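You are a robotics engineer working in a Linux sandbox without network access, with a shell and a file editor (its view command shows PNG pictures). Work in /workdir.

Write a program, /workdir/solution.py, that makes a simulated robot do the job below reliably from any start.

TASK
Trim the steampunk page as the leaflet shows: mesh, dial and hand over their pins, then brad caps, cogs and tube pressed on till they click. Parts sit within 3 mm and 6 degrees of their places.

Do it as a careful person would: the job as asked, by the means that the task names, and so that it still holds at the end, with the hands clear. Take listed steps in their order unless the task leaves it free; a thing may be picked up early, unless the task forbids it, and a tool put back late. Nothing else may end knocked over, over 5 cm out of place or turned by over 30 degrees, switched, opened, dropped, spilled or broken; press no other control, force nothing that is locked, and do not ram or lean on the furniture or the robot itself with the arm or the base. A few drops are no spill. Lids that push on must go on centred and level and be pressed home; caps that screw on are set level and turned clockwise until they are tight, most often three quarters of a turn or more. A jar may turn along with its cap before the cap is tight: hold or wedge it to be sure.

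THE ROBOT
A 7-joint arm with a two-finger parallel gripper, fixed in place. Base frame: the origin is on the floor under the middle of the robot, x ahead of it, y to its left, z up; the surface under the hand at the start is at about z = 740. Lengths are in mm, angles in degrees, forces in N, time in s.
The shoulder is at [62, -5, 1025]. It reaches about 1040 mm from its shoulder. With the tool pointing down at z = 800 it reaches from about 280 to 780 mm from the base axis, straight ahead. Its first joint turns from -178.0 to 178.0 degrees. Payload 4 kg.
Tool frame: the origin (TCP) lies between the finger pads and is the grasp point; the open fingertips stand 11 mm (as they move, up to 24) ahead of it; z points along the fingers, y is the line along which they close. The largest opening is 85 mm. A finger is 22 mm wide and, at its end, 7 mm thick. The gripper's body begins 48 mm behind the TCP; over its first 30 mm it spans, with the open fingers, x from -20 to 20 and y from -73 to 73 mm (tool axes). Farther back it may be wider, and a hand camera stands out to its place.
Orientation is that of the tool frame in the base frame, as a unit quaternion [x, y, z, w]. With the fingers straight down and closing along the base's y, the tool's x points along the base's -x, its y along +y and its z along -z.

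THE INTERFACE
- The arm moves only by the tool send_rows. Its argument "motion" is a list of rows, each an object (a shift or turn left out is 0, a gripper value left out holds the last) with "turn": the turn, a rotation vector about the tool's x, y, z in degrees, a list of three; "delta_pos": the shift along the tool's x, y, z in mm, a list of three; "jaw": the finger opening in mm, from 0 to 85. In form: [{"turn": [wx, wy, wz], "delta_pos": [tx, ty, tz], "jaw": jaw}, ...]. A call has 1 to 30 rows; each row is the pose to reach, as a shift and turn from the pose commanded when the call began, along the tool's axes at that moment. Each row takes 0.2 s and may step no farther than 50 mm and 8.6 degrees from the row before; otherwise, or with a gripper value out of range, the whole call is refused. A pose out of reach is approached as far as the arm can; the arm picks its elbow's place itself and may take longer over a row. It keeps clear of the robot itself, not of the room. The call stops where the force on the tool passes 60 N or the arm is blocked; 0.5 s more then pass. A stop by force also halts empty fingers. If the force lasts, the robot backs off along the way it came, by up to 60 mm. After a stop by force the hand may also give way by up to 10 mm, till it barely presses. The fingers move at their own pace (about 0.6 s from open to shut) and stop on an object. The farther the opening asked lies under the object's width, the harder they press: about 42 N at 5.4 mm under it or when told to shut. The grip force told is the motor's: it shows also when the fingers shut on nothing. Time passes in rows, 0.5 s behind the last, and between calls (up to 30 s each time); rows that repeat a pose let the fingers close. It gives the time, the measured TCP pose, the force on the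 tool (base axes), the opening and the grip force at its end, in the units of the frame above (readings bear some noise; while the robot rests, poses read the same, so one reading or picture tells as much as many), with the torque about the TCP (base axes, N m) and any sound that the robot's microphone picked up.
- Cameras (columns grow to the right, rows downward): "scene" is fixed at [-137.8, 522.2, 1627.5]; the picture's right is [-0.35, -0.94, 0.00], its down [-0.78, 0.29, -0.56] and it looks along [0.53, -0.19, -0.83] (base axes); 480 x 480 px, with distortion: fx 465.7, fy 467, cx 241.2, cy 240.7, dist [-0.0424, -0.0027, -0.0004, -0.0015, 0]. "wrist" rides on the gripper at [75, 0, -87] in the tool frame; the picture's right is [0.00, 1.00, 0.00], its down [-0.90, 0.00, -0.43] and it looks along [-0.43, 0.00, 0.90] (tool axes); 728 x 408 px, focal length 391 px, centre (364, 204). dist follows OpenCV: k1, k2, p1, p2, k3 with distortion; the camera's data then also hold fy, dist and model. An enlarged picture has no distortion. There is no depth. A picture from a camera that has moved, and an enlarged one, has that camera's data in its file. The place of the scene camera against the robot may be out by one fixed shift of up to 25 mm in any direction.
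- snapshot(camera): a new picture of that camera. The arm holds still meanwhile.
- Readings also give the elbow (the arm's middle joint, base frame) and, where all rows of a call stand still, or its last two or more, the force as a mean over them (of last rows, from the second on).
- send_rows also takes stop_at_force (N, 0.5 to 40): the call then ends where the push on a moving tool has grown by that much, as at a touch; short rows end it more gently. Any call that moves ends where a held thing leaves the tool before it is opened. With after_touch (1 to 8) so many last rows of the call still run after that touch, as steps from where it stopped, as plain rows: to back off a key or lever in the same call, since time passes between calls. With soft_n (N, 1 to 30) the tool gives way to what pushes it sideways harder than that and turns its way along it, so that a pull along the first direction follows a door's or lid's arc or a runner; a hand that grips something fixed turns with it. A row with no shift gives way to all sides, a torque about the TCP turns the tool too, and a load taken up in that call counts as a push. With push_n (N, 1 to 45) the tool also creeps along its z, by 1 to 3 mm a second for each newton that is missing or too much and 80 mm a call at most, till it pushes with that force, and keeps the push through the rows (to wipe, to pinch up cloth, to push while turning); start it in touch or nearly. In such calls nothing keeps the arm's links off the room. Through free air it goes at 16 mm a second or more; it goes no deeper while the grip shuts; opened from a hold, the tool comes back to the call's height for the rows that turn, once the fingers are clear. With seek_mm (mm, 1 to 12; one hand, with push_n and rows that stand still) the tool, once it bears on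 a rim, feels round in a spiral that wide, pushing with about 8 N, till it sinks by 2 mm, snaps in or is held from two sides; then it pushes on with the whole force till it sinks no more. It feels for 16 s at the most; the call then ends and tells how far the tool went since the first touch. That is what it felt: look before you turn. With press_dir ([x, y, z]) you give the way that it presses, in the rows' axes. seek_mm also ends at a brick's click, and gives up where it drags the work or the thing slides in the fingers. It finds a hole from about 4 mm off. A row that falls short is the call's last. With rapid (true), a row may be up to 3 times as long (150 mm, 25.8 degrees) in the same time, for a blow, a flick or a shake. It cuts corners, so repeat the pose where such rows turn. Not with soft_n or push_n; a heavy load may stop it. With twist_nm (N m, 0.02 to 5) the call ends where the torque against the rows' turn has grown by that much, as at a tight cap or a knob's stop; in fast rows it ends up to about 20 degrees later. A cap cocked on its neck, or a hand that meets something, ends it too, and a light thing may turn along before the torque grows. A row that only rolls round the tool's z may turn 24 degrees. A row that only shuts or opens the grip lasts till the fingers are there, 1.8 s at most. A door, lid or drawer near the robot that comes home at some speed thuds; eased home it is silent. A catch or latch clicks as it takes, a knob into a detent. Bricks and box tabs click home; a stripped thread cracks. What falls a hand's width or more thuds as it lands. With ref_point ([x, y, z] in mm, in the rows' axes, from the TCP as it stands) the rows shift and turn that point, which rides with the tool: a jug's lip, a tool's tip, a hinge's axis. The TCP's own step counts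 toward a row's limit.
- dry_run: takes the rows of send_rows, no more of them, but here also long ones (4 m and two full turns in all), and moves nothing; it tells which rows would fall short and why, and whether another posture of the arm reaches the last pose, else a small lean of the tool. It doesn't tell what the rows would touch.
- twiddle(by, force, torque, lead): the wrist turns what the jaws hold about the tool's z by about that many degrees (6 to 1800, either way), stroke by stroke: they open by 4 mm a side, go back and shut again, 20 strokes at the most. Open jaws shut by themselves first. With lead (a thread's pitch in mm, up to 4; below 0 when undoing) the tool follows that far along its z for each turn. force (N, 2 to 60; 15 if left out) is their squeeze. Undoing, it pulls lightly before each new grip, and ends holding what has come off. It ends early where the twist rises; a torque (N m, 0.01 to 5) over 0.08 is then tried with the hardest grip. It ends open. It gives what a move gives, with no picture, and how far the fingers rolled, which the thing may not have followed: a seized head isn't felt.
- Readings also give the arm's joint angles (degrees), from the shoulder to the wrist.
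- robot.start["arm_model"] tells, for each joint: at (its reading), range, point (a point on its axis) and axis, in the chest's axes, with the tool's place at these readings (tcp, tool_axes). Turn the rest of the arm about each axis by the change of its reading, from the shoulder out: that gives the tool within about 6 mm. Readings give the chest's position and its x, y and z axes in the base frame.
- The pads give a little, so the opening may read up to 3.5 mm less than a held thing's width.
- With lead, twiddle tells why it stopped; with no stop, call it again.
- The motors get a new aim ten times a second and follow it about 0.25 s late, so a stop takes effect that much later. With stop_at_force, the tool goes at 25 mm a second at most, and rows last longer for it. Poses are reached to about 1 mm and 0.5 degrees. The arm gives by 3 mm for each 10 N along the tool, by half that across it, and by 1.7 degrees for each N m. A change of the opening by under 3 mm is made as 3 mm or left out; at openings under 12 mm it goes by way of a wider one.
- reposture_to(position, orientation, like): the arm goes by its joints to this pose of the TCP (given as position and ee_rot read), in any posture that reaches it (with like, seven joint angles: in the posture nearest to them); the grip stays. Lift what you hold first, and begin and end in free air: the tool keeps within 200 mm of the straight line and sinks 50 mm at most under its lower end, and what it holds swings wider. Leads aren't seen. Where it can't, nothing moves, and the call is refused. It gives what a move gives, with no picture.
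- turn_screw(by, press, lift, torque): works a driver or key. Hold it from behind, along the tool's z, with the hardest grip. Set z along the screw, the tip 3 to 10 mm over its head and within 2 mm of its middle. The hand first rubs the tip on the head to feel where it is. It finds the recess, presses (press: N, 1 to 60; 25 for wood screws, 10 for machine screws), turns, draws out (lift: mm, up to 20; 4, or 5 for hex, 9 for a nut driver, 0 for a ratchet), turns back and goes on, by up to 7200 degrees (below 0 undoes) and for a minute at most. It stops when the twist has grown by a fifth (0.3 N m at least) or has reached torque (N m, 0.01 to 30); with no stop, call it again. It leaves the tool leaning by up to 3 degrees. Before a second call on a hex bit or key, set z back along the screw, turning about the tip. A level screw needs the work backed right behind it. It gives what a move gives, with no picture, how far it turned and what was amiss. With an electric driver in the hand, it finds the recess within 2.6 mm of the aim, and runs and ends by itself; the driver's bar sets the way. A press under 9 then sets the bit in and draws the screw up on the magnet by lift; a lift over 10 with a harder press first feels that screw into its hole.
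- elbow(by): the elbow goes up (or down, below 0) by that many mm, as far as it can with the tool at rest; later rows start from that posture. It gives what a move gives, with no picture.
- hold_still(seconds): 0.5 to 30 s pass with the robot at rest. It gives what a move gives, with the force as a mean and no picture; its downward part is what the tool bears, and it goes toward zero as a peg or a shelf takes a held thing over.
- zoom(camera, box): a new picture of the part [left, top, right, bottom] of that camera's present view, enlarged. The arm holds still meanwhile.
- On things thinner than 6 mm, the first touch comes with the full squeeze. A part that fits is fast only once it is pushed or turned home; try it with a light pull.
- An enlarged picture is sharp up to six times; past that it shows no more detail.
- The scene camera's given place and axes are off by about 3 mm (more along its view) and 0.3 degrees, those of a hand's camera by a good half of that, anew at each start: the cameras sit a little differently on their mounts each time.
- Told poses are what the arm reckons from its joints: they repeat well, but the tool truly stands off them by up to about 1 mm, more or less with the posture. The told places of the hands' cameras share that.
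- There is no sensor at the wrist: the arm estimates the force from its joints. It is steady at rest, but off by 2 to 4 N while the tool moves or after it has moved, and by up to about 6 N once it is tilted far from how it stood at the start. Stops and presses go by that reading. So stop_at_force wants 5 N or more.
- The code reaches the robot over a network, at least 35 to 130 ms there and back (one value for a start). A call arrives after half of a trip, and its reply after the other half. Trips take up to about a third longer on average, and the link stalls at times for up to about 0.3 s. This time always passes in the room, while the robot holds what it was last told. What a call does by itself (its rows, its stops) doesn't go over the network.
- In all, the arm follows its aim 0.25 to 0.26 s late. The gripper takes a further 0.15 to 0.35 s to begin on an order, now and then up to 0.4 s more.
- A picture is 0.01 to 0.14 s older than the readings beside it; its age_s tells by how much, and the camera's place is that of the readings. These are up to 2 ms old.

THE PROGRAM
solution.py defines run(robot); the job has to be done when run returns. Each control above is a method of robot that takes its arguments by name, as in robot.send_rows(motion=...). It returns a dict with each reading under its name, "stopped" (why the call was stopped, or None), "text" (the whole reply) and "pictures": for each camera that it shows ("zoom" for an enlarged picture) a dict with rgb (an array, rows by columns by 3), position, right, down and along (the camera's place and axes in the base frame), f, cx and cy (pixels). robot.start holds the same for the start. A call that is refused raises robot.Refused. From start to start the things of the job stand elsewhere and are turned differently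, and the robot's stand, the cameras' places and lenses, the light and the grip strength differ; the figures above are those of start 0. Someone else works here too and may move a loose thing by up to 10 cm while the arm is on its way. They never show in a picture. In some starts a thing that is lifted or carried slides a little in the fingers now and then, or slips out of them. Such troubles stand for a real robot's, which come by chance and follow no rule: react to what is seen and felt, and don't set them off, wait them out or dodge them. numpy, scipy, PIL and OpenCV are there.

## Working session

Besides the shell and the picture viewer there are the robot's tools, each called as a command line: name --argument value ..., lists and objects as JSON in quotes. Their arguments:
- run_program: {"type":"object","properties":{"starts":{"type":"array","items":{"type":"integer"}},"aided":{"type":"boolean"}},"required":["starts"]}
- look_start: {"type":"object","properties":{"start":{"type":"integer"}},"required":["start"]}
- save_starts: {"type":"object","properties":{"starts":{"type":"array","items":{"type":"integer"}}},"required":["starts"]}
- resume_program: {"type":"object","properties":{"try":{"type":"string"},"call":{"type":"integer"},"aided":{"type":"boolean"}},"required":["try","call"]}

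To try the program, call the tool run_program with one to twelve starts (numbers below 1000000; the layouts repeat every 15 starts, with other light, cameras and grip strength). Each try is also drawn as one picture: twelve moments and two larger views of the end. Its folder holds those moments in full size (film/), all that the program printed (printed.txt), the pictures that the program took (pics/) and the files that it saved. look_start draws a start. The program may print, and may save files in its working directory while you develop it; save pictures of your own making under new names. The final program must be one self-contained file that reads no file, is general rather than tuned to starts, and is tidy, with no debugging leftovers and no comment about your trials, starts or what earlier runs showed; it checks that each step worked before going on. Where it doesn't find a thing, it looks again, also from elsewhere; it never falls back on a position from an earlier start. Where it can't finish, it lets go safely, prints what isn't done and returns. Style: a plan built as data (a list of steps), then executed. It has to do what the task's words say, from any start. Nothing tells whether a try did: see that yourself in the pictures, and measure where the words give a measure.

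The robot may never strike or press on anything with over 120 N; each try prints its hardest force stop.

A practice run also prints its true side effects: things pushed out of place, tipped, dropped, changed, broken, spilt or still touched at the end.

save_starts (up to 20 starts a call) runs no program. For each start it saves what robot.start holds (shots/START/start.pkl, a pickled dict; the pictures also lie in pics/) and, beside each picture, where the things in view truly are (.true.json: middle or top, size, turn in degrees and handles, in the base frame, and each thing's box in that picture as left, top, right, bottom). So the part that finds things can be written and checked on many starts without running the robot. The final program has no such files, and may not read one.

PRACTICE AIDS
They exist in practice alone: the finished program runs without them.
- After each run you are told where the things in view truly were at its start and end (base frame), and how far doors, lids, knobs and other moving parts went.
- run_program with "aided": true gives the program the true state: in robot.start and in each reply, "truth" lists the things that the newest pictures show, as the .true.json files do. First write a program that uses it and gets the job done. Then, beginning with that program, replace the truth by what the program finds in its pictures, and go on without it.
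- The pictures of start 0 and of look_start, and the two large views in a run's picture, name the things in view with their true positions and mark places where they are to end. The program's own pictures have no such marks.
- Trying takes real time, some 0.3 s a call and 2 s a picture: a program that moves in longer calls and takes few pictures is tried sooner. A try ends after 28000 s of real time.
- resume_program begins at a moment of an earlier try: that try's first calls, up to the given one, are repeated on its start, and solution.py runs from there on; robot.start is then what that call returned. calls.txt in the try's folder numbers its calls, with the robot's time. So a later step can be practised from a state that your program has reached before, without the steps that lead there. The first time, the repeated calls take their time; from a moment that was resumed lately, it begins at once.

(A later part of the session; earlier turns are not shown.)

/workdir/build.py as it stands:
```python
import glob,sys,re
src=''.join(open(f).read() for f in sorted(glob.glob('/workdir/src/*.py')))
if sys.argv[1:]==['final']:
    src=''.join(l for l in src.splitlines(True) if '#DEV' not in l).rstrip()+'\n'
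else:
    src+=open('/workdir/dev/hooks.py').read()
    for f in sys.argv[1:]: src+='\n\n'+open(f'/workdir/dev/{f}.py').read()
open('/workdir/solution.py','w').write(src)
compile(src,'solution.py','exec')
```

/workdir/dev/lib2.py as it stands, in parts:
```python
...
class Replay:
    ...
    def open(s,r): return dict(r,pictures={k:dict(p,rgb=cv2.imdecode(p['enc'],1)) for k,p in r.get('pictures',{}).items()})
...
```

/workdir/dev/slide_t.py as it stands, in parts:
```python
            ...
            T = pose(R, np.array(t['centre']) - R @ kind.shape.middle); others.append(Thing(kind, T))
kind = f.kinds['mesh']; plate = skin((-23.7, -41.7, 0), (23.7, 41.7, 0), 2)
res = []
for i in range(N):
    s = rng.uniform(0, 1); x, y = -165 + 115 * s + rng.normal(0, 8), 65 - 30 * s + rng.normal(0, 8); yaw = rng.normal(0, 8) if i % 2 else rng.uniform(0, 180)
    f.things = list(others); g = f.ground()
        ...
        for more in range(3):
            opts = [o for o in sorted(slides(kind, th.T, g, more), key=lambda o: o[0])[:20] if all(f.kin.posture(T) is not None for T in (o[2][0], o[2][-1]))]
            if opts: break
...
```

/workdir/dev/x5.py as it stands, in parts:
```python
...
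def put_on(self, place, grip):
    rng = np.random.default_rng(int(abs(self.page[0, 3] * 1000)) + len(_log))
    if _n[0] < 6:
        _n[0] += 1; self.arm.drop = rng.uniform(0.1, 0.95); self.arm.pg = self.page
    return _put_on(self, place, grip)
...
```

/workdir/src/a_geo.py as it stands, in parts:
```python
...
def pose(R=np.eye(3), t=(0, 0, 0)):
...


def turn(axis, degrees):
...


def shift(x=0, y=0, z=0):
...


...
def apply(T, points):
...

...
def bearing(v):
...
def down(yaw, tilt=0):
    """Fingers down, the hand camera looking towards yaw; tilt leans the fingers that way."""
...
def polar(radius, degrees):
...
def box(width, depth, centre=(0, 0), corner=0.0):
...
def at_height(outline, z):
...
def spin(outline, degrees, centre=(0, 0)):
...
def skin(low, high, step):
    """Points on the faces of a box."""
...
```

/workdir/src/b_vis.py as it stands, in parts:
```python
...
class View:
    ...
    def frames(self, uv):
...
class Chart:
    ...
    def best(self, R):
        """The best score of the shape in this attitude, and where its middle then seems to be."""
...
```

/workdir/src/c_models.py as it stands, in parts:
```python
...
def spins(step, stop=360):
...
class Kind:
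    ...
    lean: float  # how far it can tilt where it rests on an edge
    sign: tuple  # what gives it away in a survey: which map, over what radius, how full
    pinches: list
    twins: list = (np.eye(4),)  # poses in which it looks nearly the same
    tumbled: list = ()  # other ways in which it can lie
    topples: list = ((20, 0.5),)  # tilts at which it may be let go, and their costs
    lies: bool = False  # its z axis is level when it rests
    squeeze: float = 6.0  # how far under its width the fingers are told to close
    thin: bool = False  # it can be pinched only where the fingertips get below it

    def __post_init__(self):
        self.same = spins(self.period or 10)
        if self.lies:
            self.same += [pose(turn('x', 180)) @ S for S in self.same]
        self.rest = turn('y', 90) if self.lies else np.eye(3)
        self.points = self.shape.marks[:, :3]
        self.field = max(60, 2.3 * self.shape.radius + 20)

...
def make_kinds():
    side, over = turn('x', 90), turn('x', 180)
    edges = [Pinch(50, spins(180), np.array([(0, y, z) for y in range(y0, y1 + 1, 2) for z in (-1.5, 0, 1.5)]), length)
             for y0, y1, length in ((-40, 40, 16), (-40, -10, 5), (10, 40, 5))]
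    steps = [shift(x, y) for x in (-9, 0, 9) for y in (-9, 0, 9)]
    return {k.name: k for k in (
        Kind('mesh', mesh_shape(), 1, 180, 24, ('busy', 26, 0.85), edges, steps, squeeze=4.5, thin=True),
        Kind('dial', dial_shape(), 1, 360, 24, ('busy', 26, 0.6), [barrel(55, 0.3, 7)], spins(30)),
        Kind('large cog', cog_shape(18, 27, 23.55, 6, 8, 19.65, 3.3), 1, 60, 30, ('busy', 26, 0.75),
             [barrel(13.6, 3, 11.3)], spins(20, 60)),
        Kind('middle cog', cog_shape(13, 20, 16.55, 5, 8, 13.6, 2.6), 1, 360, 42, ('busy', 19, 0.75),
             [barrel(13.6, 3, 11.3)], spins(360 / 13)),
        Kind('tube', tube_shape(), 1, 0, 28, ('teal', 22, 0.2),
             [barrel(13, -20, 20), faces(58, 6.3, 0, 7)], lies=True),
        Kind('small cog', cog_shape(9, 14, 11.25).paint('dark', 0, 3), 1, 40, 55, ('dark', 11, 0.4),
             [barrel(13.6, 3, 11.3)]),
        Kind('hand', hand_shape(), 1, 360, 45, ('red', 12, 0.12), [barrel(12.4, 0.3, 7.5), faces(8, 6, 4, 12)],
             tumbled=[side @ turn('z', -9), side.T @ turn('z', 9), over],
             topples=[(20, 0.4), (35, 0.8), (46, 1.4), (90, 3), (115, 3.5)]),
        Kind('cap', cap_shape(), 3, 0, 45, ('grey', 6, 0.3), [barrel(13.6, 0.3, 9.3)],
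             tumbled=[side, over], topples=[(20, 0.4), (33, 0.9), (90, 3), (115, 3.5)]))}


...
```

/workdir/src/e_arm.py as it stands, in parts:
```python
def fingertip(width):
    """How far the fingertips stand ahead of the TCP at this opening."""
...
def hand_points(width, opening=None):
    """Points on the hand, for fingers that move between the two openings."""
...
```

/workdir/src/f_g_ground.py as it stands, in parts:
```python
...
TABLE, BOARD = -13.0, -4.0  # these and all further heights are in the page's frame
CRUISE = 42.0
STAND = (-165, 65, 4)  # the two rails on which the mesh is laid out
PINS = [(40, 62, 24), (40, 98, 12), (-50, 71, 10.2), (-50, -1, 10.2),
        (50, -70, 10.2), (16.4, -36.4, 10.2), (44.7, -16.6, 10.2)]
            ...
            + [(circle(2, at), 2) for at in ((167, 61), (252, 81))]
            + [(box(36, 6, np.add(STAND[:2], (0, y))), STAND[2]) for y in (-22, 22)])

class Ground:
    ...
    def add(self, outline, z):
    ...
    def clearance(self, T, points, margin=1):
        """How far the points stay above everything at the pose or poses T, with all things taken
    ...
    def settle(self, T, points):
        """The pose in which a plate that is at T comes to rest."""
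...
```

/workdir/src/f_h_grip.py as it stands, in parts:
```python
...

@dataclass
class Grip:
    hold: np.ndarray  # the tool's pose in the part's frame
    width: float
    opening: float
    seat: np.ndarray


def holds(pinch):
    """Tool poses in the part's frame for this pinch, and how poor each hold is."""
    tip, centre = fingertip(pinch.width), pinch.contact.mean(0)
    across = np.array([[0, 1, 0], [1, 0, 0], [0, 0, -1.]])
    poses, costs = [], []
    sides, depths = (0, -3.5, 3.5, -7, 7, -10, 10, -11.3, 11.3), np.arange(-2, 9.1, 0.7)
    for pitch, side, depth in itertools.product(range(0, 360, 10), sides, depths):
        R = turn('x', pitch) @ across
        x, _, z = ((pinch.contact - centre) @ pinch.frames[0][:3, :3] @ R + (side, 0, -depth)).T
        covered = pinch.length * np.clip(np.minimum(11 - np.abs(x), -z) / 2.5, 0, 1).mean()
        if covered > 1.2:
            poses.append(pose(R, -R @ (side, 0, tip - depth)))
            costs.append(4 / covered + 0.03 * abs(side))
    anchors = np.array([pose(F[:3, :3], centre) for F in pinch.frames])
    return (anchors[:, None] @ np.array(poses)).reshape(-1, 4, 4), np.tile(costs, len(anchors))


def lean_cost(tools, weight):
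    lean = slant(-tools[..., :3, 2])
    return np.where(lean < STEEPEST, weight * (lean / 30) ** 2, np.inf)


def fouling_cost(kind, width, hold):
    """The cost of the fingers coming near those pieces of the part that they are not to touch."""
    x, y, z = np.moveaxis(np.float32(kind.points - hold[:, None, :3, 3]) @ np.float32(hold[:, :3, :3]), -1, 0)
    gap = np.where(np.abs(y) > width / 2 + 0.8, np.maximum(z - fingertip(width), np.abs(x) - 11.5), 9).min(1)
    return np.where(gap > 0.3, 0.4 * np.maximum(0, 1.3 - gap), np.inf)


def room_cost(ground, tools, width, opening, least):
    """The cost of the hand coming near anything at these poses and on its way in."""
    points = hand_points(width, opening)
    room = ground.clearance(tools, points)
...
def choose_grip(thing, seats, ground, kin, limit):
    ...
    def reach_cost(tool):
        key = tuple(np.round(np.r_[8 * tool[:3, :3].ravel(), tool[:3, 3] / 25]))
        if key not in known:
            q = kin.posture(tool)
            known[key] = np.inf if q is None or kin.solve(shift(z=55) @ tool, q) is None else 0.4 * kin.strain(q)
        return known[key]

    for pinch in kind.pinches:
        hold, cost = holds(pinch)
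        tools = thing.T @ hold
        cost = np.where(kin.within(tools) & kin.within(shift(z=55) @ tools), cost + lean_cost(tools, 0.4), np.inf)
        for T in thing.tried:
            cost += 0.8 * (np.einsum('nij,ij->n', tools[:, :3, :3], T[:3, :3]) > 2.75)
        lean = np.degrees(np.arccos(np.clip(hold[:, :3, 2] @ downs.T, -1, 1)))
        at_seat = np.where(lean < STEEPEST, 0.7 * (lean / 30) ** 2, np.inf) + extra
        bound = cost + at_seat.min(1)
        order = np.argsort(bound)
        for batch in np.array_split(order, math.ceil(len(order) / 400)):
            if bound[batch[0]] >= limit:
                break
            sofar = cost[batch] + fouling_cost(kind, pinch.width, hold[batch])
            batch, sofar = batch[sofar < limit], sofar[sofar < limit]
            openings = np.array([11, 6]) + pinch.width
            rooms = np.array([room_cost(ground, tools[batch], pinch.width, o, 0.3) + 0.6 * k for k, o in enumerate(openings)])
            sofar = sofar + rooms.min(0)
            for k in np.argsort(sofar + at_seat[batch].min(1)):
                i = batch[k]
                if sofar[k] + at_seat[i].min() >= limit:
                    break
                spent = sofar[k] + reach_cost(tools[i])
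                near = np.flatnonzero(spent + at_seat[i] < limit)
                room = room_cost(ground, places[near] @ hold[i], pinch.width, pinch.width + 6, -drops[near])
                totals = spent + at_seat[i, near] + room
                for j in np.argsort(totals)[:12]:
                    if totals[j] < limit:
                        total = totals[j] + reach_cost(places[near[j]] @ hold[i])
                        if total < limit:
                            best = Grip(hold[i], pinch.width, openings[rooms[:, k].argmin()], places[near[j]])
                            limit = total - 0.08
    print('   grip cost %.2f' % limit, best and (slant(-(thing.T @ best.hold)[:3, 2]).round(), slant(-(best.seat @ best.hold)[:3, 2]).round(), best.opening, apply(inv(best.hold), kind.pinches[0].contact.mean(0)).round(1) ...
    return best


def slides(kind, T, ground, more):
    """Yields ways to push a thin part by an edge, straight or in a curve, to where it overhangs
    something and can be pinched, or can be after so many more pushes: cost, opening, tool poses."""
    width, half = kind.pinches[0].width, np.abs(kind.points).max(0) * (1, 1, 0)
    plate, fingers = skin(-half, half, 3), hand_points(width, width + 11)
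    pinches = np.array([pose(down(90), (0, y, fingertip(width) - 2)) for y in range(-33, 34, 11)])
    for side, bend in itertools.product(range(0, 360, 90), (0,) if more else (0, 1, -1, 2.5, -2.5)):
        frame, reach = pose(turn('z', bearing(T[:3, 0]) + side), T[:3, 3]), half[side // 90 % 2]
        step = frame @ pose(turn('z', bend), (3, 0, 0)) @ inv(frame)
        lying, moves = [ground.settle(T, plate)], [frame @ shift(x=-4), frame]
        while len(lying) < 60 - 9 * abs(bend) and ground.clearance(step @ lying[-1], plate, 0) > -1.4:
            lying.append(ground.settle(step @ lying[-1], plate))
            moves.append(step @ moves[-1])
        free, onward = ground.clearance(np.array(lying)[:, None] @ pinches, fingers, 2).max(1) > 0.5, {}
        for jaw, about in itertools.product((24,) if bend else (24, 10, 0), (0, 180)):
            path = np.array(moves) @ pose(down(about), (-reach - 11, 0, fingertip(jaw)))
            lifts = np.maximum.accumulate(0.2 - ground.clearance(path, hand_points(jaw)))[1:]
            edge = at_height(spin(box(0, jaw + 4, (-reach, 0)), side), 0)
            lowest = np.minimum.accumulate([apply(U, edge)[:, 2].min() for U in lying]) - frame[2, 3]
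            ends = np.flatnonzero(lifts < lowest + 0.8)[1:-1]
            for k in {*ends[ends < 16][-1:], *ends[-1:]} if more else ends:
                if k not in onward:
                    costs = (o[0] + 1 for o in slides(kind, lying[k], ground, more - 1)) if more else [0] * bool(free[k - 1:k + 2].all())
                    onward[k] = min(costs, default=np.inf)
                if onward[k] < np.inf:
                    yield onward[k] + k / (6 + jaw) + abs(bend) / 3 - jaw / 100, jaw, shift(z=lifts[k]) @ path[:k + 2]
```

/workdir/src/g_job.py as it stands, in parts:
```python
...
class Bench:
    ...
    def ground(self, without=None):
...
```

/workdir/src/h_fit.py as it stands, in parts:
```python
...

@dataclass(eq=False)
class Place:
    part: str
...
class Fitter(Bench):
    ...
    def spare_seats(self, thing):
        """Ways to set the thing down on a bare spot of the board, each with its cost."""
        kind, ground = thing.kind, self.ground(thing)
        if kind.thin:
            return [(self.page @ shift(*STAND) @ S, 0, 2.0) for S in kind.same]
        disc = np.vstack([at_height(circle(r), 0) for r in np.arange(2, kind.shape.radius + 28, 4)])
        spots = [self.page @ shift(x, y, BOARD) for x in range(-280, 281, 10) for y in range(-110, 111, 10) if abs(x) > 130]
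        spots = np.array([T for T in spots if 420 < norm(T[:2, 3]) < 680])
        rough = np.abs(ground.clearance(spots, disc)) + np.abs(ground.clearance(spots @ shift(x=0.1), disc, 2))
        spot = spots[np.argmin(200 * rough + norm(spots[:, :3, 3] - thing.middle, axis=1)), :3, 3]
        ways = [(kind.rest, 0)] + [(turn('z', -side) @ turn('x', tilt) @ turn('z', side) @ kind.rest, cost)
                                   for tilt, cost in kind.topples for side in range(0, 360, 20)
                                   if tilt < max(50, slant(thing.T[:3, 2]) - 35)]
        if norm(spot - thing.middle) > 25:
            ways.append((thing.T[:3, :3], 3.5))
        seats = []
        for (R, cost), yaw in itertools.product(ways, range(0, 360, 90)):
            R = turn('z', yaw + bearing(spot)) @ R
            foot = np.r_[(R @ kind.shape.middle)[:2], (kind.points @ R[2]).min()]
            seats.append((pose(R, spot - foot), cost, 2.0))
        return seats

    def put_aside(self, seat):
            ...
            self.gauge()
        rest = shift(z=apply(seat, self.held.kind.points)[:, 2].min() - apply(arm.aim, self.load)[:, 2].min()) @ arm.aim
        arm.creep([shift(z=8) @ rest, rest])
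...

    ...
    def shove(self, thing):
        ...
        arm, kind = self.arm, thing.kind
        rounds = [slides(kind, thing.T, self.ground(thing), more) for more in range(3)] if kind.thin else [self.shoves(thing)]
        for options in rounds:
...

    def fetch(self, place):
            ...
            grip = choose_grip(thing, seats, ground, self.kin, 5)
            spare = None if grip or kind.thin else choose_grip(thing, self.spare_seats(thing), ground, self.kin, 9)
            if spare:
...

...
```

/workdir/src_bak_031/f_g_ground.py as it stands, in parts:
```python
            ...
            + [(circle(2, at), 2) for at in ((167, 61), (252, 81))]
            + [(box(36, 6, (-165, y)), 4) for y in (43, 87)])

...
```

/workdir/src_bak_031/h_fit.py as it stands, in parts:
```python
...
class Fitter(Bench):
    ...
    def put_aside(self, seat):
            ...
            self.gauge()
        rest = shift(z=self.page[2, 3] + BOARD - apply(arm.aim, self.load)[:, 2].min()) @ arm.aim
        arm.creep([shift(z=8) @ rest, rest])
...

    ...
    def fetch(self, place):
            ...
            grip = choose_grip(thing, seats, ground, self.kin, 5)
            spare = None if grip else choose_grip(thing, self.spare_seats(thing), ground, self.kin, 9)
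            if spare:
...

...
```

```bash
cd /workdir && python - <<'EOF'
def sub(path, old, new):
    s = open(path).read()
    assert s.count(old) == 1, (path, old, s.count(old))
    open(path, 'w').write(s.replace(old, new))
def cut(path, a, b, new):
    s = open(path).read(); i = s.index(a); j = s.index(b, i) if b else len(s)
    open(path, 'w').write(s[:i] + new + s[j:])

cut('src/c_models.py', '@dataclass\nclass Pinch', '@dataclass(eq=False)\nclass Kind', '''@dataclass
class Pinch:
    """A way to take a part: its width there, tool poses in its frame and how poor each hold is."""
    width: float
    holds: np.ndarray
    costs: np.ndarray


def pinch_across(width, frames, contact, length):
    """The fingers close along x of each frame, on points of contact that stand for that length."""
    tip, centre = fingertip(width), contact.mean(0)
    across = np.array([[0, 1, 0], [1, 0, 0], [0, 0, -1.]])
    holds, costs = [], []
    sides, depths = (0, -3.5, 3.5, -7, 7, -10, 10, -11.3, 11.3), np.arange(-2, 9.1, 0.7)
    for pitch in range(0, 360, 10):
        R = turn('x', pitch) @ across
        for side, depth in itertools.product(sides, depths):
            x, _, z = ((contact - centre) @ frames[0][:3, :3] @ R + (side, 0, -depth)).T
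            covered = length * np.clip(np.minimum(11 - np.abs(x), -z) / 2.5, 0, 1).mean()
            if covered > 1.2:
                holds.append(pose(R, -R @ (side, 0, tip - depth)))
                costs.append(4 / covered + 0.03 * abs(side))
    anchors = np.array([pose(F[:3, :3], centre) for F in frames])
    return Pinch(width, (anchors[:, None] @ np.array(holds)).reshape(-1, 4, 4), np.tile(costs, len(anchors)))


def barrel(width, z0, z1):
    return pinch_across(width, spins(10), np.c_[np.zeros((16, 2)), np.linspace(z0, z1, 16)], z1 - z0)


def faces(width, radius, z, length):
    disc = np.vstack([polar(r * radius, np.arange(0, 360, 30)) for r in (0.6, 0.9)])
    return pinch_across(width, [pose(turn('y', 90)), pose(turn('y', -90))], at_height(disc, z), length)


def edges(width, pitches=(0, 20, -20, 30, -30), depths=(0.6, 1.8, 2.9)):
    """A thin plate by its long edges. With no room under it, only the corners of tilted pads catch it."""
    holds, costs = [], []
    for yaw, y, pitch, depth in itertools.product((90, 270), range(-33, 34, 11), pitches, depths):
        if pitch or depth > 1:
            R = down(yaw, pitch)
            holds.append(pose(R, (0, y, -depth) - R @ (-11 * np.sign(R[2, 0].round(3)), 0, fingertip(width))))
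            costs.append(2.5 + abs(y) / 50 - depth / 2)
    return Pinch(width, np.array(holds), np.array(costs))


''')
cut('src/c_models.py', "    edges = [Pinch(50", "    steps = [", "")
sub('src/c_models.py', "edges, steps, squeeze=4.5, thin=True)", "[edges(50)], steps, squeeze=4.5, thin=True)")
sub('src/c_models.py', "    thin: bool = False  # it can be pinched only where the fingertips get below it\n", "    thin: bool = False  # the fingertips have to touch what it lies on\n")
cut('src/f_h_grip.py', 'def holds(pinch):', 'def lean_cost', '')
sub('src/f_h_grip.py', "        hold, cost = holds(pinch)\n", "        hold, cost = pinch.holds, pinch.costs\n")
sub('src/f_h_grip.py', "rooms = np.array([room_cost(ground, tools[batch], pinch.width, o, 0.3) + 0.6 * k for k, o in enumerate(openings)])",
    "rooms = np.array([room_cost(ground, tools[batch], pinch.width, o, -1.2 if kind.thin else 0.3) + 0.6 * k\n                              for k, o in enumerate(openings)])")
sub('src/f_h_grip.py', "apply(inv(best.hold), kind.pinches[0].contact.mean(0)).round(1) - (0, 0, fingertip(best.width))", "apply(best.hold, (0, 0, fingertip(best.width))).round(1)")
cut('src/f_h_grip.py', 'def slides(', None, '''def slides(T, ground, more):
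    """Yields ways to push the mesh by an edge, straight or in a curve, to where it can be pinched,
    or can be after so many more pushes: cost, opening and tool poses."""
    half = np.array([25, 43, 0])
    plate, fingers, holds = skin(-half, half, 3), hand_points(50, 61), edges(50, (20, -20), (0.6,)).holds
    for side, bend in itertools.product(range(0, 360, 90), (0,) if more else (0, 1, -1, 2.5, -2.5)):
        frame, reach = pose(turn('z', bearing(T[:3, 0]) + side), T[:3, 3]), half[side // 90 % 2]
        step = frame @ pose(turn('z', bend), (3, 0, 0)) @ inv(frame)
        lying, moves = [ground.settle(T, plate)], [frame @ shift(x=-4), frame]
        while len(lying) < 55 - 8 * abs(bend) and ground.clearance(step @ lying[-1], plate, 0) > -1.4:
            lying.append(ground.settle(step @ lying[-1], plate))
            moves.append(step @ moves[-1])
        free, onward = np.array([ground.clearance(U @ holds, fingers, 2).max() > -0.8 for U in lying]), {}
        for jaw, off, about in itertools.product((34, 24, 12, 0), (0, -6, 6), (0, 180)):
            if jaw < 12 * (bool(off) + bool(bend)):
                continue
            path = np.array(moves) @ pose(down(about), (-reach - 11, off, fingertip(jaw)))
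            lifts = np.maximum.accumulate(0.2 - ground.clearance(path, hand_points(jaw)))[1:]
            edge = at_height(spin(box(0, jaw + 4, (-reach, off)), side), 0)
            lowest = np.minimum.accumulate([apply(U, edge)[:, 2].min() for U in lying]) - frame[2, 3]
            ends = np.flatnonzero(lifts < lowest + 0.8)[1:-1]
            for k in {*ends[ends < 16][-1:], *ends[-1:]} if more else ends[free[ends - 1] & free[ends] & free[ends + 1]]:
                if k not in onward:
                    onward[k] = (min((way[0] for way in slides(lying[k], ground, more - 1)), default=np.inf) if more
                                 else 0.3 * (6 - free[max(0, k - 2):k + 4].sum()))
                if onward[k] < np.inf:
                    cost = onward[k] + (k + 3) / (6 + min(jaw, 24)) + abs(bend) / 3 + abs(off) / 40
                    yield cost, jaw, shift(z=lifts[k]) @ path[:k + 2]


''')
sub('src/h_fit.py', "slides(kind, thing.T, self.ground(thing), more)", "slides(thing.T, self.ground(thing), more)")
sub('src/h_fit.py', """        if kind.thin:
            return [(self.page @ shift(*STAND) @ S, 0, 2.0) for S in kind.same]
""", "")
sub('src/h_fit.py', "rest = shift(z=apply(seat, self.held.kind.points)[:, 2].min() - apply(arm.aim, self.load)[:, 2].min()) @ arm.aim", "rest = shift(z=self.page[2, 3] + BOARD - apply(arm.aim, self.load)[:, 2].min()) @ arm.aim")
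sub('src/h_fit.py', "None if grip or kind.thin else", "None if grip else")
sub('src/f_g_ground.py', "STAND = (-165, 65, 4)  # the two rails on which the mesh is laid out\n", "")
sub('src/f_g_ground.py', "[(box(36, 6, np.add(STAND[:2], (0, y))), STAND[2]) for y in (-22, 22)])", "[(box(36, 6, (-165, y)), 4) for y in (43, 87)])")
sub('dev/slide_t.py', "slides(kind, th.T, g, more)", "slides(th.T, g, more)")
sub('dev/slide_t.py', "skin((-23.7, -41.7, 0), (23.7, 41.7, 0), 2)", "skin((-25, -43, 0), (25, 43, 0), 2)")
sub('dev/slide_t.py', "x, y = -165 + 115 * s + rng.normal(0, 8), 65 - 30 * s + rng.normal(0, 8); yaw = rng.normal(0, 8) if i % 2 else", "x, y = -150 + 110 * s + rng.normal(0, 4), 62 - 30 * s + rng.normal(0, 6); yaw = rng.normal(0, 3) if i % 4 else")
EOF
(OMP_NUM_THREADS=1 timeout 560 python dev/slide_t.py 7 3 36 > /tmp/s1.txt 2>&1 &) ; OMP_NUM_THREADS=1 timeout 560 python dev/slide_t.py 2 4 36 > /tmp/s2.txt 2>&1; sleep 20; cat /tmp/s1.txt /tmp/s2.txt | sed 's/depth/d/; s/ (\([0-9.]*\)s)//; s/slide/S/g' | sort -t'(' -k2 -n | cut -c1-190
```

```text
(-151,62) yaw 105 tilt 0 z 4.0 | GRIP y -32 lean 20 d -2.9
(-147,69) yaw -4 tilt 0 z 4.0 | GRIP y -10 lean 20 d -2.9
(-144,65) yaw -2 tilt 16 z 3.1 | S 0 34 1.6 -> [-146.   47.    4.] 15 (0.0+1.4s) | GRIP y -33 lean 0 d -2.9
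(-143,56) yaw -1 tilt 15 z 2.7 | S 0 24 1.2 -> [-146.   79.    4.] -20 (0.0+1.7s) | GRIP y 11 lean 0 d -2.9
(-143,58) yaw -2 tilt 15 z 2.7 | S 0 24 1.5 -> [-145.   81.    4.] -20 (0.0+1.6s) | GRIP y 33 lean 0 d -2.9
(-141,47) yaw -1 tilt 14 z 2.4 | S 0 24 1.3 -> [-144.   71.    4.] -20 (0.0+1.5s) | GRIP y 22 lean 0 d -2.9
(-141,49) yaw -6 tilt 15 z 2.7 | S 0 12 0.9 -> [-144.   19.    2.] 0 (0.0+1.4s) | GRIP y -21 lean 20 d -2.9
(-139,56) yaw -0 tilt 14 z 1.9 | S 0 24 1.9 -> [-142.   80.    3.] -20 (0.0+1.6s) | GRIP y 22 lean 0 d -1.8
(-138,58) yaw -1 tilt 14 z 1.9 | S 0 12 1.5 -> [-139.   10.    1.] -0 (0.0+1.3s) | GRIP y 23 lean 20 d -0.6
(-137,62) yaw 3 tilt 14 z 1.9 | S 0 12 1.3 -> [-140.  113.    1.] -0 (0.0+1.2s) | GRIP y 0 lean 0 d -2.9
(-135,56) yaw 87 tilt 0 z 4.0 | GRIP y -11 lean 0 d -2.9
(-135,58) yaw 3 tilt 12 z 1.7 | S 0 12 1.3 -> [-138.  112.    1.] -0 (0.0+1.2s) | GRIP y 0 lean 0 d -2.9
(-133,65) yaw -0 tilt 12 z 1.2 | S 0 12 1.3 -> [-133.  116.    0.] 0 (0.0+1.1s) | GRIP y 43 lean 20 d -2.9
(-131,60) yaw 174 tilt 0 z 4.0 | GRIP y 10 lean 20 d -0.6
(-129,61) yaw 136 tilt 0 z 4.0 | GRIP y 22 lean 0 d -2.9
(-128,54) yaw -0 tilt 15 z 2.5 | S 0 12 1.2 -> [-128.  111.    1.] -0 (0.0+0.9s) | GRIP y -1 lean 20 d -2.9
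(-126,52) yaw -2 tilt 0 z 4.0 | GRIP y -10 lean 20 d -0.6
(-124,63) yaw 174 tilt 0 z 4.0 | GRIP y 10 lean 20 d -0.6
(-120,49) yaw 1 tilt 10 z 0.9 | S 0 34 0.7 -> [-96.  51.   4.] -8 (0.0+1.0s) | GRIP y 0 lean 0 d -2.9
(-120,59) yaw 53 tilt 0 z 4.0 | GRIP y -32 lean 20 d -2.9
(-120,67) yaw -1 tilt 11 z 0.9 | S 0 24 0.8 -> [-119.  115.    1.] 0 (0.0+0.9s) | GRIP y 0 lean 0 d -1.8
(-119,52) yaw 65 tilt 0 z 4.0 | GRIP y 21 lean 20 d -2.9
(-116,52) yaw -2 tilt 12 z 1.7 | S 0 34 0.8 -> [-95.  50.   4.] 7 (0.0+1.4s) | GRIP y 0 lean 0 d -2.9
(-116,54) yaw 1 tilt 12 z 1.3 | S 0 34 0.7 -> [-95.  56.   4.] -7 (0.0+1.4s) | GRIP y 0 lean 0 d -2.9
(-115,50) yaw 2 tilt 12 z 1.3 | S 0 34 0.7 -> [-95.  52.   4.] -7 (0.0+1.4s) | GRIP y 0 lean 0 d -2.9
(-114,59) yaw 1 tilt 12 z 1.7 | S 0 34 1.2 -> [-99.  61.   4.] -13 (0.0+1.4s) | GRIP y 0 lean 0 d -2.9
(-113,57) yaw 111 tilt 0 z 4.0 | GRIP y 21 lean 20 d -2.9
(-112,52) yaw 11 tilt 12 z 2.8 | GRIP y -32 lean 20 d -0.6
(-106,39) yaw 98 tilt 0 z 4.0 | GRIP y 22 lean 0 d -2.9
(-106,52) yaw 8 tilt 12 z 3.5 | GRIP y -21 lean 20 d -0.6
(-105,43) yaw -1 tilt 16 z 3.7 | S 0 34 0.5 -> [-96.  42.   4.] 3 (0.0+1.5s) | GRIP y 0 lean 0 d -2.9
(-103,43) yaw -4 tilt 0 z 4.0 | GRIP y 0 lean 0 d -2.9
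(-103,47) yaw -3 tilt 0 z 4.0 | GRIP y 0 lean 0 d -2.9
(-102,49) yaw 126 tilt 0 z 4.0 | GRIP y -10 lean 20 d -2.9
(-101,40) yaw 7 tilt 0 z 4.0 | GRIP y 0 lean 0 d -2.9
(-100,42) yaw -1 tilt 0 z 4.0 | GRIP y 0 lean 0 d -2.9
(-98,54) yaw 0 tilt 0 z 4.0 | GRIP y 0 lean 0 d -2.9
(-94,53) yaw 2 tilt 0 z 4.0 | GRIP y 0 lean 0 d -2.9
(-93,48) yaw -5 tilt 0 z 4.0 | GRIP y 0 lean 0 d -2.9
(-90,44) yaw 1 tilt 8 z 3.6 | S 0 34 0.8 -> [-87.  14.   4.] -10 (0.0+1.4s) | GRIP y 10 lean 20 d -0.6
(-89,41) yaw 0 tilt 8 z 3.3 | S 0 34 0.7 -> [-87.  65.   4.] 8 (0.0+1.4s) | GRIP y -10 lean 20 d -0.6
(-87,55) yaw 105 tilt 6 z 6.4 | GRIP y -22 lean 0 d -2.9
(-85,30) yaw -1 tilt 6 z 3.1 | S 0 34 1.0 -> [-81.  66.   3.] 12 (0.0+1.3s) | GRIP y -33 lean 0 d -1.8
(-85,44) yaw 7 tilt 8 z 3.3 | S 0 12 0.8 -> [-94.  43.   4.] -0 (0.0+1.2s) | GRIP y 0 lean 0 d -2.9
(-83,40) yaw 0 tilt 6 z 2.9 | S 0 24 0.9 -> [-98.  40.   4.] 5 (0.0+1.1s) | GRIP y 0 lean 0 d -2.9
(-80,36) yaw 1 tilt 6 z 2.6 | S 0 24 0.6 -> [-98.  35.   4.] -6 (0.0+0.9s) | GRIP y 0 lean 0 d -2.9
(-78,43) yaw 2 tilt 8 z 3.3 | S 0 24 0.8 -> [-99.  42.   4.] -7 (0.0+0.7s) | GRIP y 0 lean 0 d -2.9
(-75,40) yaw -3 tilt 8 z 7.5 | GRIP y -10 lean 20 d -0.6
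(-75,43) yaw -0 tilt 8 z 7.3 | GRIP y -10 lean 20 d -0.6
(-71,38) yaw 97 tilt 3 z 2.9 | GRIP y 0 lean 0 d -2.9
(-68,34) yaw 2 tilt 15 z 6.5 | S 1 34 1.1 -> [-65. -29.   6.] 0 (0.0+2.1s) | GRIP y 22 lean 0 d -2.9
(-68,43) yaw -2 tilt 15 z 6.5 | S 0 34 0.8 -> [-66.  97.   6.] -0 (0.0+0.6s) | GRIP y 10 lean 20 d -0.6
(-68,51) yaw -0 tilt 14 z 6.2 | S 0 34 0.8 -> [-68. 102.   6.] 0 (0.0+0.9s) | GRIP y 10 lean 20 d -2.9
(-67,48) yaw 2 tilt 14 z 6.2 | S 0 34 0.5 -> [-68.  72.   6.] 0 (0.0+0.8s) | GRIP y 43 lean 20 d -0.6
(-66,48) yaw -4 tilt 9 z 6.7 | GRIP y 12 lean 20 d -0.6
(-64,34) yaw -5 tilt 14 z 7.1 | S 0 34 1.0 -> [-58. 100.   7.] 0 (0.0+0.8s) | GRIP y 43 lean 20 d -2.9
(-63,31) yaw -2 tilt 16 z 7.6 | S 0 34 1.1 -> [-60. 103.   7.] -0 (0.0+1.0s) | GRIP y 43 lean 20 d -1.8
(-61,37) yaw 2 tilt 17 z 7.6 | S 0 34 0.3 -> [-61.  19.   7.] 0 (0.0+0.9s) | GRIP y -11 lean 0 d -2.9
(-60,42) yaw -3 tilt 18 z 8.0 | S 0 34 0.5 -> [-60.  48.   7.] 0 (0.0+0.9s) | GRIP y 11 lean 0 d -2.9
(-56,41) yaw -1 tilt 19 z 8.5 | S 0 34 0.2 -> [-56.  50.   7.] 0 (0.0+1.3s) | GRIP y 11 lean 0 d -2.9
(-55,32) yaw 4 tilt 20 z 9.5 | S 0 34 0.2 -> [-54.  20.   7.] -0 (0.0+1.1s) | GRIP y -11 lean 0 d -2.9
(-55,38) yaw 1 tilt 21 z 9.1 | S 0 34 0.2 -> [-55.  50.   7.] 0 (0.0+1.1s) | GRIP y 11 lean 0 d -2.9
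(-53,37) yaw 5 tilt 18 z 9.6 | GRIP y -43 lean 20 d -0.6
(-52,30) yaw 14 tilt 12 z 10.1 | GRIP y -11 lean 0 d -2.9
(-50,47) yaw -1 tilt 9 z 6.7 | GRIP y 0 lean 0 d -2.9
(-47,21) yaw 4 tilt 9 z 6.9 | GRIP y 0 lean 0 d -2.9
(-47,44) yaw 15 tilt 12 z 9.8 | GRIP y 11 lean 0 d -2.9
(-45,35) yaw 54 tilt 8 z 5.6 | GRIP y 1 lean 20 d -1.8
(-43,35) yaw 167 tilt 14 z 9.0 | GRIP y 22 lean 0 d -1.8
(-39,31) yaw 110 tilt 12 z 5.2 | S 0 34 0.3 -> [-33.  14.   7.] -0 (0.0+0.9s) | GRIP y 0 lean 0 d -2.9
(-38,31) yaw 1 tilt 16 z 7.1 | S 0 24 0.4 -> [-14.  31.   0.] 0 (0.0+1.5s) | GRIP y -10 lean 20 d -0.6
(-36,38) yaw -0 tilt 15 z 6.8 | S 0 24 0.3 -> [-15.  38.   0.] -0 (0.0+1.3s) | GRIP y -10 lean 20 d -0.6
1.0
1.0
```

```bash
cd /workdir && sed -i 's/rng.uniform(0.1, 0.95)/rng.uniform(0.1, 0.8)/' dev/x5.py && python build.py main x5
```

```text
(no output)
```

run_program --starts '[52,47,55]' --aided true

```text
start 52: the program ran to its end; ended at 1285 s after 616 calls; force stops 0; side effects: none; picture: runs/034_start52/film.png
truly, at the start (base frame, mm): stiffened mesh patch middle [237.0, 576.0, 758.0], turned -45.0 degrees; pocket watch dial middle [612.0, 268.0, 751.0], turned -128.0 degrees; red watch hand middle [570.0, 355.0, 753.0], turned 101.0 degrees; silver brad cap middle [387.0, 164.0, 755.0], turned -107.0 degrees; silver brad cap middle [403.0, 212.0, 755.0], turned 11.0 degrees; silver brad cap middle [354.0, 273.0, 755.0], turned 137.0 degrees; large page cog middle [60.0, 448.0, 755.0], turned 162.0 degrees; middle page cog middle [31.0, 563.0, 756.0], turned 9.0 degrees; small page cog middle [143.0, 601.0, 756.0], turned -9.0 degrees; teal glitter tube middle [138.0, 705.0, 747.0], turned -126.0 degrees; mesh-printed board page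 middle [308.0, 414.0, 763.0], turned -45.0 degrees; page project board middle [308.0, 414.0, 748.0], turned -45.0 degrees; page leaflet middle [497.0, 673.0, 873.0], turned -51.0 degrees
truly, at the end (base frame, mm): stiffened mesh patch middle [301.0, 494.0, 761.0], turned -46.0 degrees; pocket watch dial middle [612.0, 268.0, 751.0], turned -128.0 degrees; red watch hand middle [570.0, 355.0, 753.0], turned 101.0 degrees; silver brad cap middle [387.0, 164.0, 755.0], turned -107.0 degrees; silver brad cap middle [403.0, 212.0, 755.0], turned 11.0 degrees; silver brad cap middle [354.0, 273.0, 755.0], turned 137.0 degrees; large page cog middle [60.0, 448.0, 755.0], turned 162.0 degrees; middle page cog middle [31.0, 563.0, 756.0], turned 9.0 degrees; small page cog middle [143.0, 601.0, 756.0], turned -9.0 degrees; teal glitter tube middle [138.0, 705.0, 747.0], turned -126.0 degrees; mesh-printed board page middle [308.0, 414.0, 763.0], turned -45.0 degrees; page project board middle [308.0, 414.0, 748.0], turned -45.0 degrees; page leaflet middle [497.0, 673.0, 873.0], turned -51.0 degrees

start 47: the program ran to its end; ended at 433 s after 210 calls; force stops 0; side effects: none; picture: runs/034_start47/film.png
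truly, at the start (base frame, mm): stiffened mesh patch middle [272.0, 612.0, 758.0], turned -45.0 degrees; pocket watch dial middle [551.0, 367.0, 753.0], turned 84.0 degrees; red watch hand middle [638.0, 353.0, 753.0], turned 33.0 degrees; silver brad cap middle [288.0, 271.0, 746.0], turned 141.0 degrees; silver brad cap middle [371.0, 297.0, 755.0], turned -173.0 degrees; silver brad cap middle [338.0, 253.0, 755.0], turned 146.0 degrees; large page cog middle [117.0, 526.0, 756.0], turned 95.0 degrees; middle page cog middle [27.0, 591.0, 752.0], turned -79.0 degrees; small page cog middle [212.0, 628.0, 756.0], turned 121.0 degrees; teal glitter tube middle [169.0, 801.0, 747.0], turned -143.0 degrees
truly, at the end (base frame, mm): stiffened mesh patch middle [331.0, 508.0, 754.0], turned -44.0 degrees; pocket watch dial middle [551.0, 367.0, 753.0], turned 84.0 degrees; red watch hand middle [638.0, 353.0, 753.0], turned 33.0 degrees; silver brad cap middle [288.0, 271.0, 746.0], turned 141.0 degrees; silver brad cap middle [371.0, 297.0, 755.0], turned -173.0 degrees; silver brad cap middle [338.0, 253.0, 755.0], turned 146.0 degrees; large page cog middle [117.0, 526.0, 756.0], turned 95.0 degrees; middle page cog middle [27.0, 591.0, 752.0], turned -79.0 degrees; small page cog middle [212.0, 628.0, 756.0], turned 121.0 degrees; teal glitter tube middle [169.0, 801.0, 747.0], turned -143.0 degrees; mesh-printed board page middle [343.0, 449.0, 763.0], turned -45.0 degrees; page project board middle [343.0, 449.0, 748.0], turned -45.0 degrees; page leaflet middle [569.0, 700.0, 873.0], turned -62.0 degrees

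start 55: the program ran to its end; ended at 517 s after 244 calls; force stops 0; side effects: none; picture: runs/034_start55/film.png
truly, at the start (base frame, mm): stiffened mesh patch middle [525.0, 340.0, 758.0], turned -90.0 degrees; pocket watch dial middle [609.0, -12.0, 752.0], turned -14.0 degrees; red watch hand middle [575.0, -110.0, 753.0], turned -114.0 degrees; silver brad cap middle [334.0, -57.0, 755.0], turned -107.0 degrees; silver brad cap middle [435.0, 30.0, 755.0], turned -115.0 degrees; silver brad cap middle [395.0, 29.0, 755.0], turned -4.0 degrees; large page cog middle [431.0, 460.0, 756.0], turned 2.0 degrees; middle page cog middle [359.0, 477.0, 756.0], turned -54.0 degrees; small page cog middle [362.0, 389.0, 756.0], turned -179.0 degrees; teal glitter tube middle [561.0, 462.0, 756.0], turned -19.0 degrees; mesh-printed board page middle [460.0, 175.0, 763.0], turned -90.0 degrees; page project board middle [460.0, 175.0, 748.0], turned -90.0 degrees; page leaflet middle [804.0, 188.0, 873.0], turned -84.0 degrees
truly, at the end (base frame, mm): stiffened mesh patch middle [495.0, 225.0, 754.0], turned -90.0 degrees; pocket watch dial middle [609.0, -12.0, 752.0], turned -14.0 degrees; red watch hand middle [575.0, -110.0, 753.0], turned -114.0 degrees; silver brad cap middle [334.0, -57.0, 755.0], turned -107.0 degrees; silver brad cap middle [435.0, 30.0, 755.0], turned -115.0 degrees; silver brad cap middle [395.0, 29.0, 755.0], turned -4.0 degrees; large page cog middle [431.0, 460.0, 756.0], turned 2.0 degrees; middle page cog middle [359.0, 477.0, 756.0], turned -54.0 degrees; small page cog middle [362.0, 389.0, 756.0], turned -179.0 degrees; teal glitter tube middle [560.0, 461.0, 756.0], turned -19.0 degrees; mesh-printed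 board page middle [460.0, 175.0, 763.0], turned -90.0 degrees; page project board middle [460.0, 175.0, 748.0], turned -90.0 degrees; page leaflet middle [804.0, 188.0, 873.0], turned -84.0 degrees
```

```bash
cd /workdir && for s in 52 47 55; do echo "#### $s"; grep -v "seen\|hunch\|elbow\|calibrated\| pre \| travel \| page 0\|grip cost [59].00\|DROP\|slipped out" runs/034_start$s/log.txt | cut -c1-130 | head -$((s==52?58:42)); done
```

```text
#### 52
 close mesh 0.88 [-165.1 64.6 5.2] tilt 0
 grip cost 1.59 ((0.0), (0.0), (61), ([ 0. , 0. , -2.9]), (5.1), (-2.9))
 gripped [ 0.5 -0.1 0.1 0.1 0.1 0.1] 50.1 17.4 [-2.0, 1.3, -0.5]
LANDED [-108. 50. 4.] 178 15
 close mesh 0.80 [-108.8 49.9 3.8] tilt 15
 shove 0.83 34 0.0 [[-148.4, 51.2, -4.8], [-135.3, 52.5, -4.8]] 3.0
 shoved [-0.4 0.7 -0.1 0. -0.3 0. ] [-1.5, 2.1, 0.2]
 close mesh 0.82 [-96.3 52.7 4.5] tilt 0
 grip cost 1.70 ((0.0), (0.0), (61), ([ 0. , 0. , -2.9]), (0.4), (-2.9))
 gripped [-0.1 -0.4 0.4 -0.1 -0. -0.2] 50.1 17.7 [-0.3, 1.7, 1.0]
LANDED [-72. 44. 8.] 0 8
 close mesh 0.74 [-72.9 43.5 8.1] tilt 8
 shove 0.55 34 0.0 [[-78.5, -14.6, 3.2], [-78.6, 16.4, 3.1]] -0.0
 shoved [ 0.3 -0.4 0.2 0. -0.1 0. ] [-0.7, 2.1, 1.4]
 close mesh 0.83 [-74.8 70.2 7.5] tilt 7
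 grip cost 2.91 ((21.0), (20.0), (61), ([ -0. , -43.3, 0.9]), (3.2), (-2.9))
 gripped [ 0.1 -0.2 0.2 -0.2 -0.3 0.1] 50.1 18.0 [-1.5, 0.3, 0.0]
LANDED [-61. 52. 8.] 179 17
 close mesh 0.82 [-61.6 51.7 7.9] tilt 17
 shove 0.28 12 0.0 [[-101.3, 52.1, 4.3], [-91.3, 52.0, 4.3]] -0.0
 shoved [-0. 0.4 -0.4 -0.1 0.2 -0.3] [-1.9, 2.0, 0.3]
 close mesh 0.84 [-61.6 51.7 8. ] tilt 17
 shove 0.28 12 0.0 [[-101.2, 52.1, 4.3], [-91.2, 52.0, 4.3]] 0.0
 shoved [ 0.1 0.7 -0.1 0.1 -0. 0. ] [-0.7, 2.7, -1.2]
 close mesh 0.83 [-61.5 51.8 8. ] tilt 17
 shove 0.28 12 0.0 [[-101.2, 52.2, 4.3], [-91.2, 52.1, 4.3]] 0.0
 shoved [ 0.2 0.3 -0.1 0. 0.1 0. ] [-1.4, 2.0, 0.2]
 close mesh 0.83 [-61.5 51.8 7.8] tilt 17
 shove 0.28 12 0.0 [[-101.1, 52.2, 4.3], [-91.1, 52.1, 4.3]] 0.0
 shoved [-0.4 0.3 -0.4 -0.1 0. 0.1] [-0.2, 2.3, 0.8]
 close mesh 0.76 [-61.8 51.6 7.9] tilt 17
 shove 0.28 12 0.0 [[-101.4, 52.1, 4.3], [-91.4, 51.9, 4.3]] -0.0
 shoved [-0.1 -0. -0.2 -0. -0.1 -0. ] [-1.0, 2.8, -1.2]
TROUBLE there is no way to take it
 close mesh 0.82 [-61.7 51.8 7.9] tilt 17
 shove 0.28 12 0.0 [[-101.4, 52.3, 4.3], [-91.4, 52.2, 4.3]] 0.0
 shoved [-0.1 0.2 -0.2 0. 0.1 -0.1] [-0.1, 3.1, -0.6]
 close mesh 0.82 [-61.8 51.7 7.9] tilt 17
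 shove 0.28 12 0.0 [[-101.4, 52.1, 4.3], [-91.4, 52.0, 4.3]] -0.0
 shoved [-0.5 0. -0.1 -0.1 0.2 0.1] [-2.5, 2.7, 1.2]
 close mesh 0.83 [-61.7 51.7 7.9] tilt 17
 shove 0.28 12 0.0 [[-101.3, 52.2, 4.3], [-91.3, 52.1, 4.3]] -0.0
 shoved [-0.4 -0. -0.1 0.1 0.2 -0.1] [-1.4, 3.8, -1.3]
 close mesh 0.83 [-61.5 51.8 7.4] tilt 17
 shove 0.28 12 0.0 [[-101.2, 52.2, 4.3], [-91.2, 52.1, 4.3]] -0.0
 shoved [-0.9 0.4 -0.2 -0.1 -0.3 0. ] [-0.9, 3.1, 0.4]
 close mesh 0.84 [-61.7 51.8 7.9] tilt 17
 shove 0.28 12 0.0 [[-101.4, 52.3, 4.3], [-91.4, 52.1, 4.3]] -0.0
 shoved [-0.1 0.3 -0. -0. -0.1 -0.1] [-1.7, 2.8, -0.6]
TROUBLE there is no way to take it
 close mesh 0.80 [-61.7 51.8 7.8] tilt 17
 shove 0.28 12 0.0 [[-101.4, 52.2, 4.3], [-91.4, 52.1, 4.3]] 0.0
 shoved [-0.2 0.3 -0. 0. 0.1 -0.1] [-0.4, 3.3, 1.0]
 close mesh 0.83 [-61.7 51.5 8.2] tilt 17
 shove 0.28 12 0.0 [[-101.4, 51.9, 4.3], [-91.4, 51.8, 4.3]] -0.0
 shoved [ 0.3 0. -0.4 0. 0. -0.1] [-2.1, 4.0, -1.5]
 close mesh 0.84 [-61.7 51.6 7.8] tilt 17
 shove 0.28 12 0.0 [[-101.4, 52.0, 4.3], [-91.4, 51.9, 4.3]] 0.0
#### 47
 close mesh 0.67 [-165.1 64.1 5.3] tilt 0
 grip cost 1.59 ((0.0), (0.0), (61), ([ 0. , 0. , -2.9]), (5.0), (-2.9))
 gripped [ 0.7 0.4 -0.1 0.1 -0.1 -0.1] 50.0 16.6 [-0.5, -0.6, 0.1]
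LANDED [-78. 42. 4.] 179 6
 close mesh 0.67 [-79.1 42.4 3.1] tilt 6
 shove 0.63 24 0.0 [[-39.3, 41.7, 0.1], [-61.5, 39.1, -0.0]] 6.0
 shoved [ 0. 0.2 -0.1 0.1 -0.2 0. ] [1.0, -1.2, 0.5]
 close mesh 0.67 [-98.1 43.4 4.2] tilt 1
 grip cost 1.79 ((1.0), (0.0), (61), ([ 0. , 0. , -2.9]), (-0.1), (-2.9))
 gripped [ 0.2 0.2 -0.5 0.2 -0. -0. ] 50.0 16.9 [-0.2, -1.7, 0.7]
LANDED [-60. 37. 9.] 177 16
 close mesh 0.72 [-60.3 36.9 8.2] tilt 16
 shove 0.53 34 0.0 [[-62.4, -21.1, -0.8], [-61.7, -5.1, -0.7]] -0.0
 shoved [ 0.2 0.3 0.2 0.3 -0.1 -0.1] [-0.2, 0.0, 2.7]
 close mesh 0.75 [-61.2 50.4 6.6] tilt 9
 grip cost 2.21 ((9.0), (0.0), (61), ([ 0. , -22. , -2.9]), (0.3), (-2.9))
 gripped [-0.3 0.5 -0.3 0. -0. -0.1] 50.0 16.7 [-0.6, -0.2, 0.8]
LANDED [-56. 41. 9.] 0 20
 close mesh 0.35 [-56.6 41. 8.6] tilt 19
 close mesh 0.64 [-56.4 40.2 9.4] tilt 19
 shove 0.23 34 0.0 [[-55.9, -17.8, -0.8], [-55.9, -1.8, -0.8]] 0.0
 shoved [-0.3 0.1 0.1 0.1 0.1 0.2] [-1.5, -1.2, 0.5]
 close mesh 0.77 [-59.1 51.4 7.3] tilt 10
 grip cost 2.11 ((10.0), (0.0), (61), ([ 0. , -22. , -2.9]), (5.0), (-2.9))
 gripped [-0.3 0.3 -0.1 -0. 0.2 -0.1] 50.0 16.8 [-1.0, 0.0, 2.5]
LANDED [-56. 41. 9.] 0 20
 close mesh 0.23 [-73.3 31.5 2.9] tilt 20
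 close mesh 0.76 [-56.1 40.5 9.2] tilt 20
 shove 0.33 34 0.0 [[-55.7, 98.5, -0.7], [-55.7, 73.5, -0.8]] -0.0
 shoved [ 0.5 -0.6 -0. -0.1 -0.1 0.1] [1.3, 0.2, -0.3]
 close mesh 0.79 [-63.7 20.2 7.2] tilt 8
 grip cost 3.00 ((8.0), (0.0), (61), ([ 0. , 33. , -1.8]), (-0.5), (-1.8))
 gripped [-0.5 0.3 -0.6 0.1 -0.1 0.2] 50.0 16.7 [0.1, 0.0, 0.9]
LANDED [-49. 33. 1.] 1 0
 close mesh 0.74 [-49.9 33.7 0.5] tilt 0
 check 0.82 [-0.8 -0.6 -0.7] [ 0.1 -0. 0.5] [-0.1 -0.1 -0.2] [0.66 0.82]
FITTED
#### 55
 close mesh 0.77 [-165.3 64.8 4.4] tilt 0
 grip cost 1.59 ((0.0), (0.0), (61), ([ 0. , 0. , -2.9]), (4.2), (-2.9))
 gripped [ 0.3 -0.2 -0.2 0. 0.1 -0.1] 49.9 19.3 [-0.2, -0.4, 0.4]
LANDED [-118. 52. 2.] 179 11
 close mesh 0.83 [-118.3 51.8 1.8] tilt 10
 shove 0.67 34 0.0 [[-158.1, 52.8, -4.8], [-133.0, 48.9, -4.8]] -7.0
 shoved [-0.5 -0. 0.2 -0. 0.2 0.1] [0.2, -0.5, 0.6]
 close mesh 0.83 [-91.6 48. 4.3] tilt 7
 grip cost 4.54 ((22.0), (20.0), (56), ([ 0. , 43.3, 3.2]), (-0.7), (-0.6))
 gripped [ 0.1 -0.2 -0.6 0.1 0. -0.1] 49.9 19.1 [0.0, -2.2, 4.4]
LANDED [-62. 37. 8.] 178 16
 close mesh 0.84 [-62.2 37.3 7.9] tilt 16
 shove 0.83 34 0.0 [[-64.0, -20.7, -0.8], [-61.5, 49.3, -0.8]] -0.0
 shoved [ 0.1 0.2 0. 0.1 -0.1 0.2] [-0.6, -0.8, -0.7]
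 close mesh 0.85 [-66.1 103.1 6.1] tilt 10
 grip cost 3.60 ((19.0), (20.0), (61), ([ -0. , -43.3, 2. ]), (-0.1), (-1.8))
 gripped [ 0.1 -0.1 0.1 -0. 0. -0. ] 49.9 18.7 [-0.1, -1.3, 1.0]
LANDED [-58. 68. 9.] 178 19
 close mesh 0.22 [-56.2 66.8 4.4] tilt 1
 close mesh 0.84 [-57.6 68.3 8.4] tilt 19
 shove 0.5 34 0.0 [[-58.9, 10.4, -0.8], [-57.8, 50.3, -0.8]] -0.0
 shoved [ 0.3 0.5 -0.2 0.1 -0. 0.1] [-0.4, -0.2, 0.0]
 close mesh 0.85 [-64.2 104.6 6.3] tilt 10
 grip cost 3.36 ((19.0), (20.0), (61), ([ -0. , -10.3, 3.2]), (-0.5), (-0.6))
 gripped [ 0.1 0.2 -0.3 -0.3 0.1 -0.1] 49.9 18.6 [0.0, 0.8, 0.0]
LANDED [-54. 49. 8.] 1 9
 close mesh 0.83 [-53.6 48.5 7.3] tilt 9
 grip cost 2.11 ((9.0), (0.0), (61), ([ 0. , -22. , -2.9]), (5.0), (-2.9))
 gripped [ 0.1 0.5 -0.2 0. 0.1 -0.1] 49.9 18.5 [-0.1, -0.4, 0.8]
LANDED [-52. 47. 8.] 1 9
 close mesh 0.83 [-52. 46.7 7.3] tilt 9
 grip cost 1.65 ((9.0), (0.0), (61), ([ 0. , 0. , -2.9]), (1.5), (-2.9))
 gripped [ 0.6 -0.2 0.1 0.1 0.2 0. ] 49.9 18.7 [-0.7, -0.6, 0.0]
LANDED [-58. 38. 9.] 0 18
 close mesh 0.60 [-57.8 38.3 8.1] tilt 18
 shove 0.5 34 0.0 [[-57.5, -19.8, -0.8], [-57.4, -6.8, -0.8]] 0.0
 shoved [ 0.1 -0.5 0.4 0.1 -0.1 0. ] [-0.1, -0.4, -0.1]
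 close mesh 0.82 [-60. 48.4 7.3] tilt 9
 grip cost 2.17 ((9.0), (0.0), (61), ([ 0. , -22. , -2.9]), (0.8), (-2.9))
 gripped [ 0.4 0.4 -0.1 0. 0.2 0.1] 49.9 18.7 [-0.7, -0.8, 0.0]
 gauge 0.86 [ 0.5 0.3 -0.3] [ 0.4 -1. 0.6]
 down [-0.2 0.3 4.3] [0.0, 0.4, 0.7]
```

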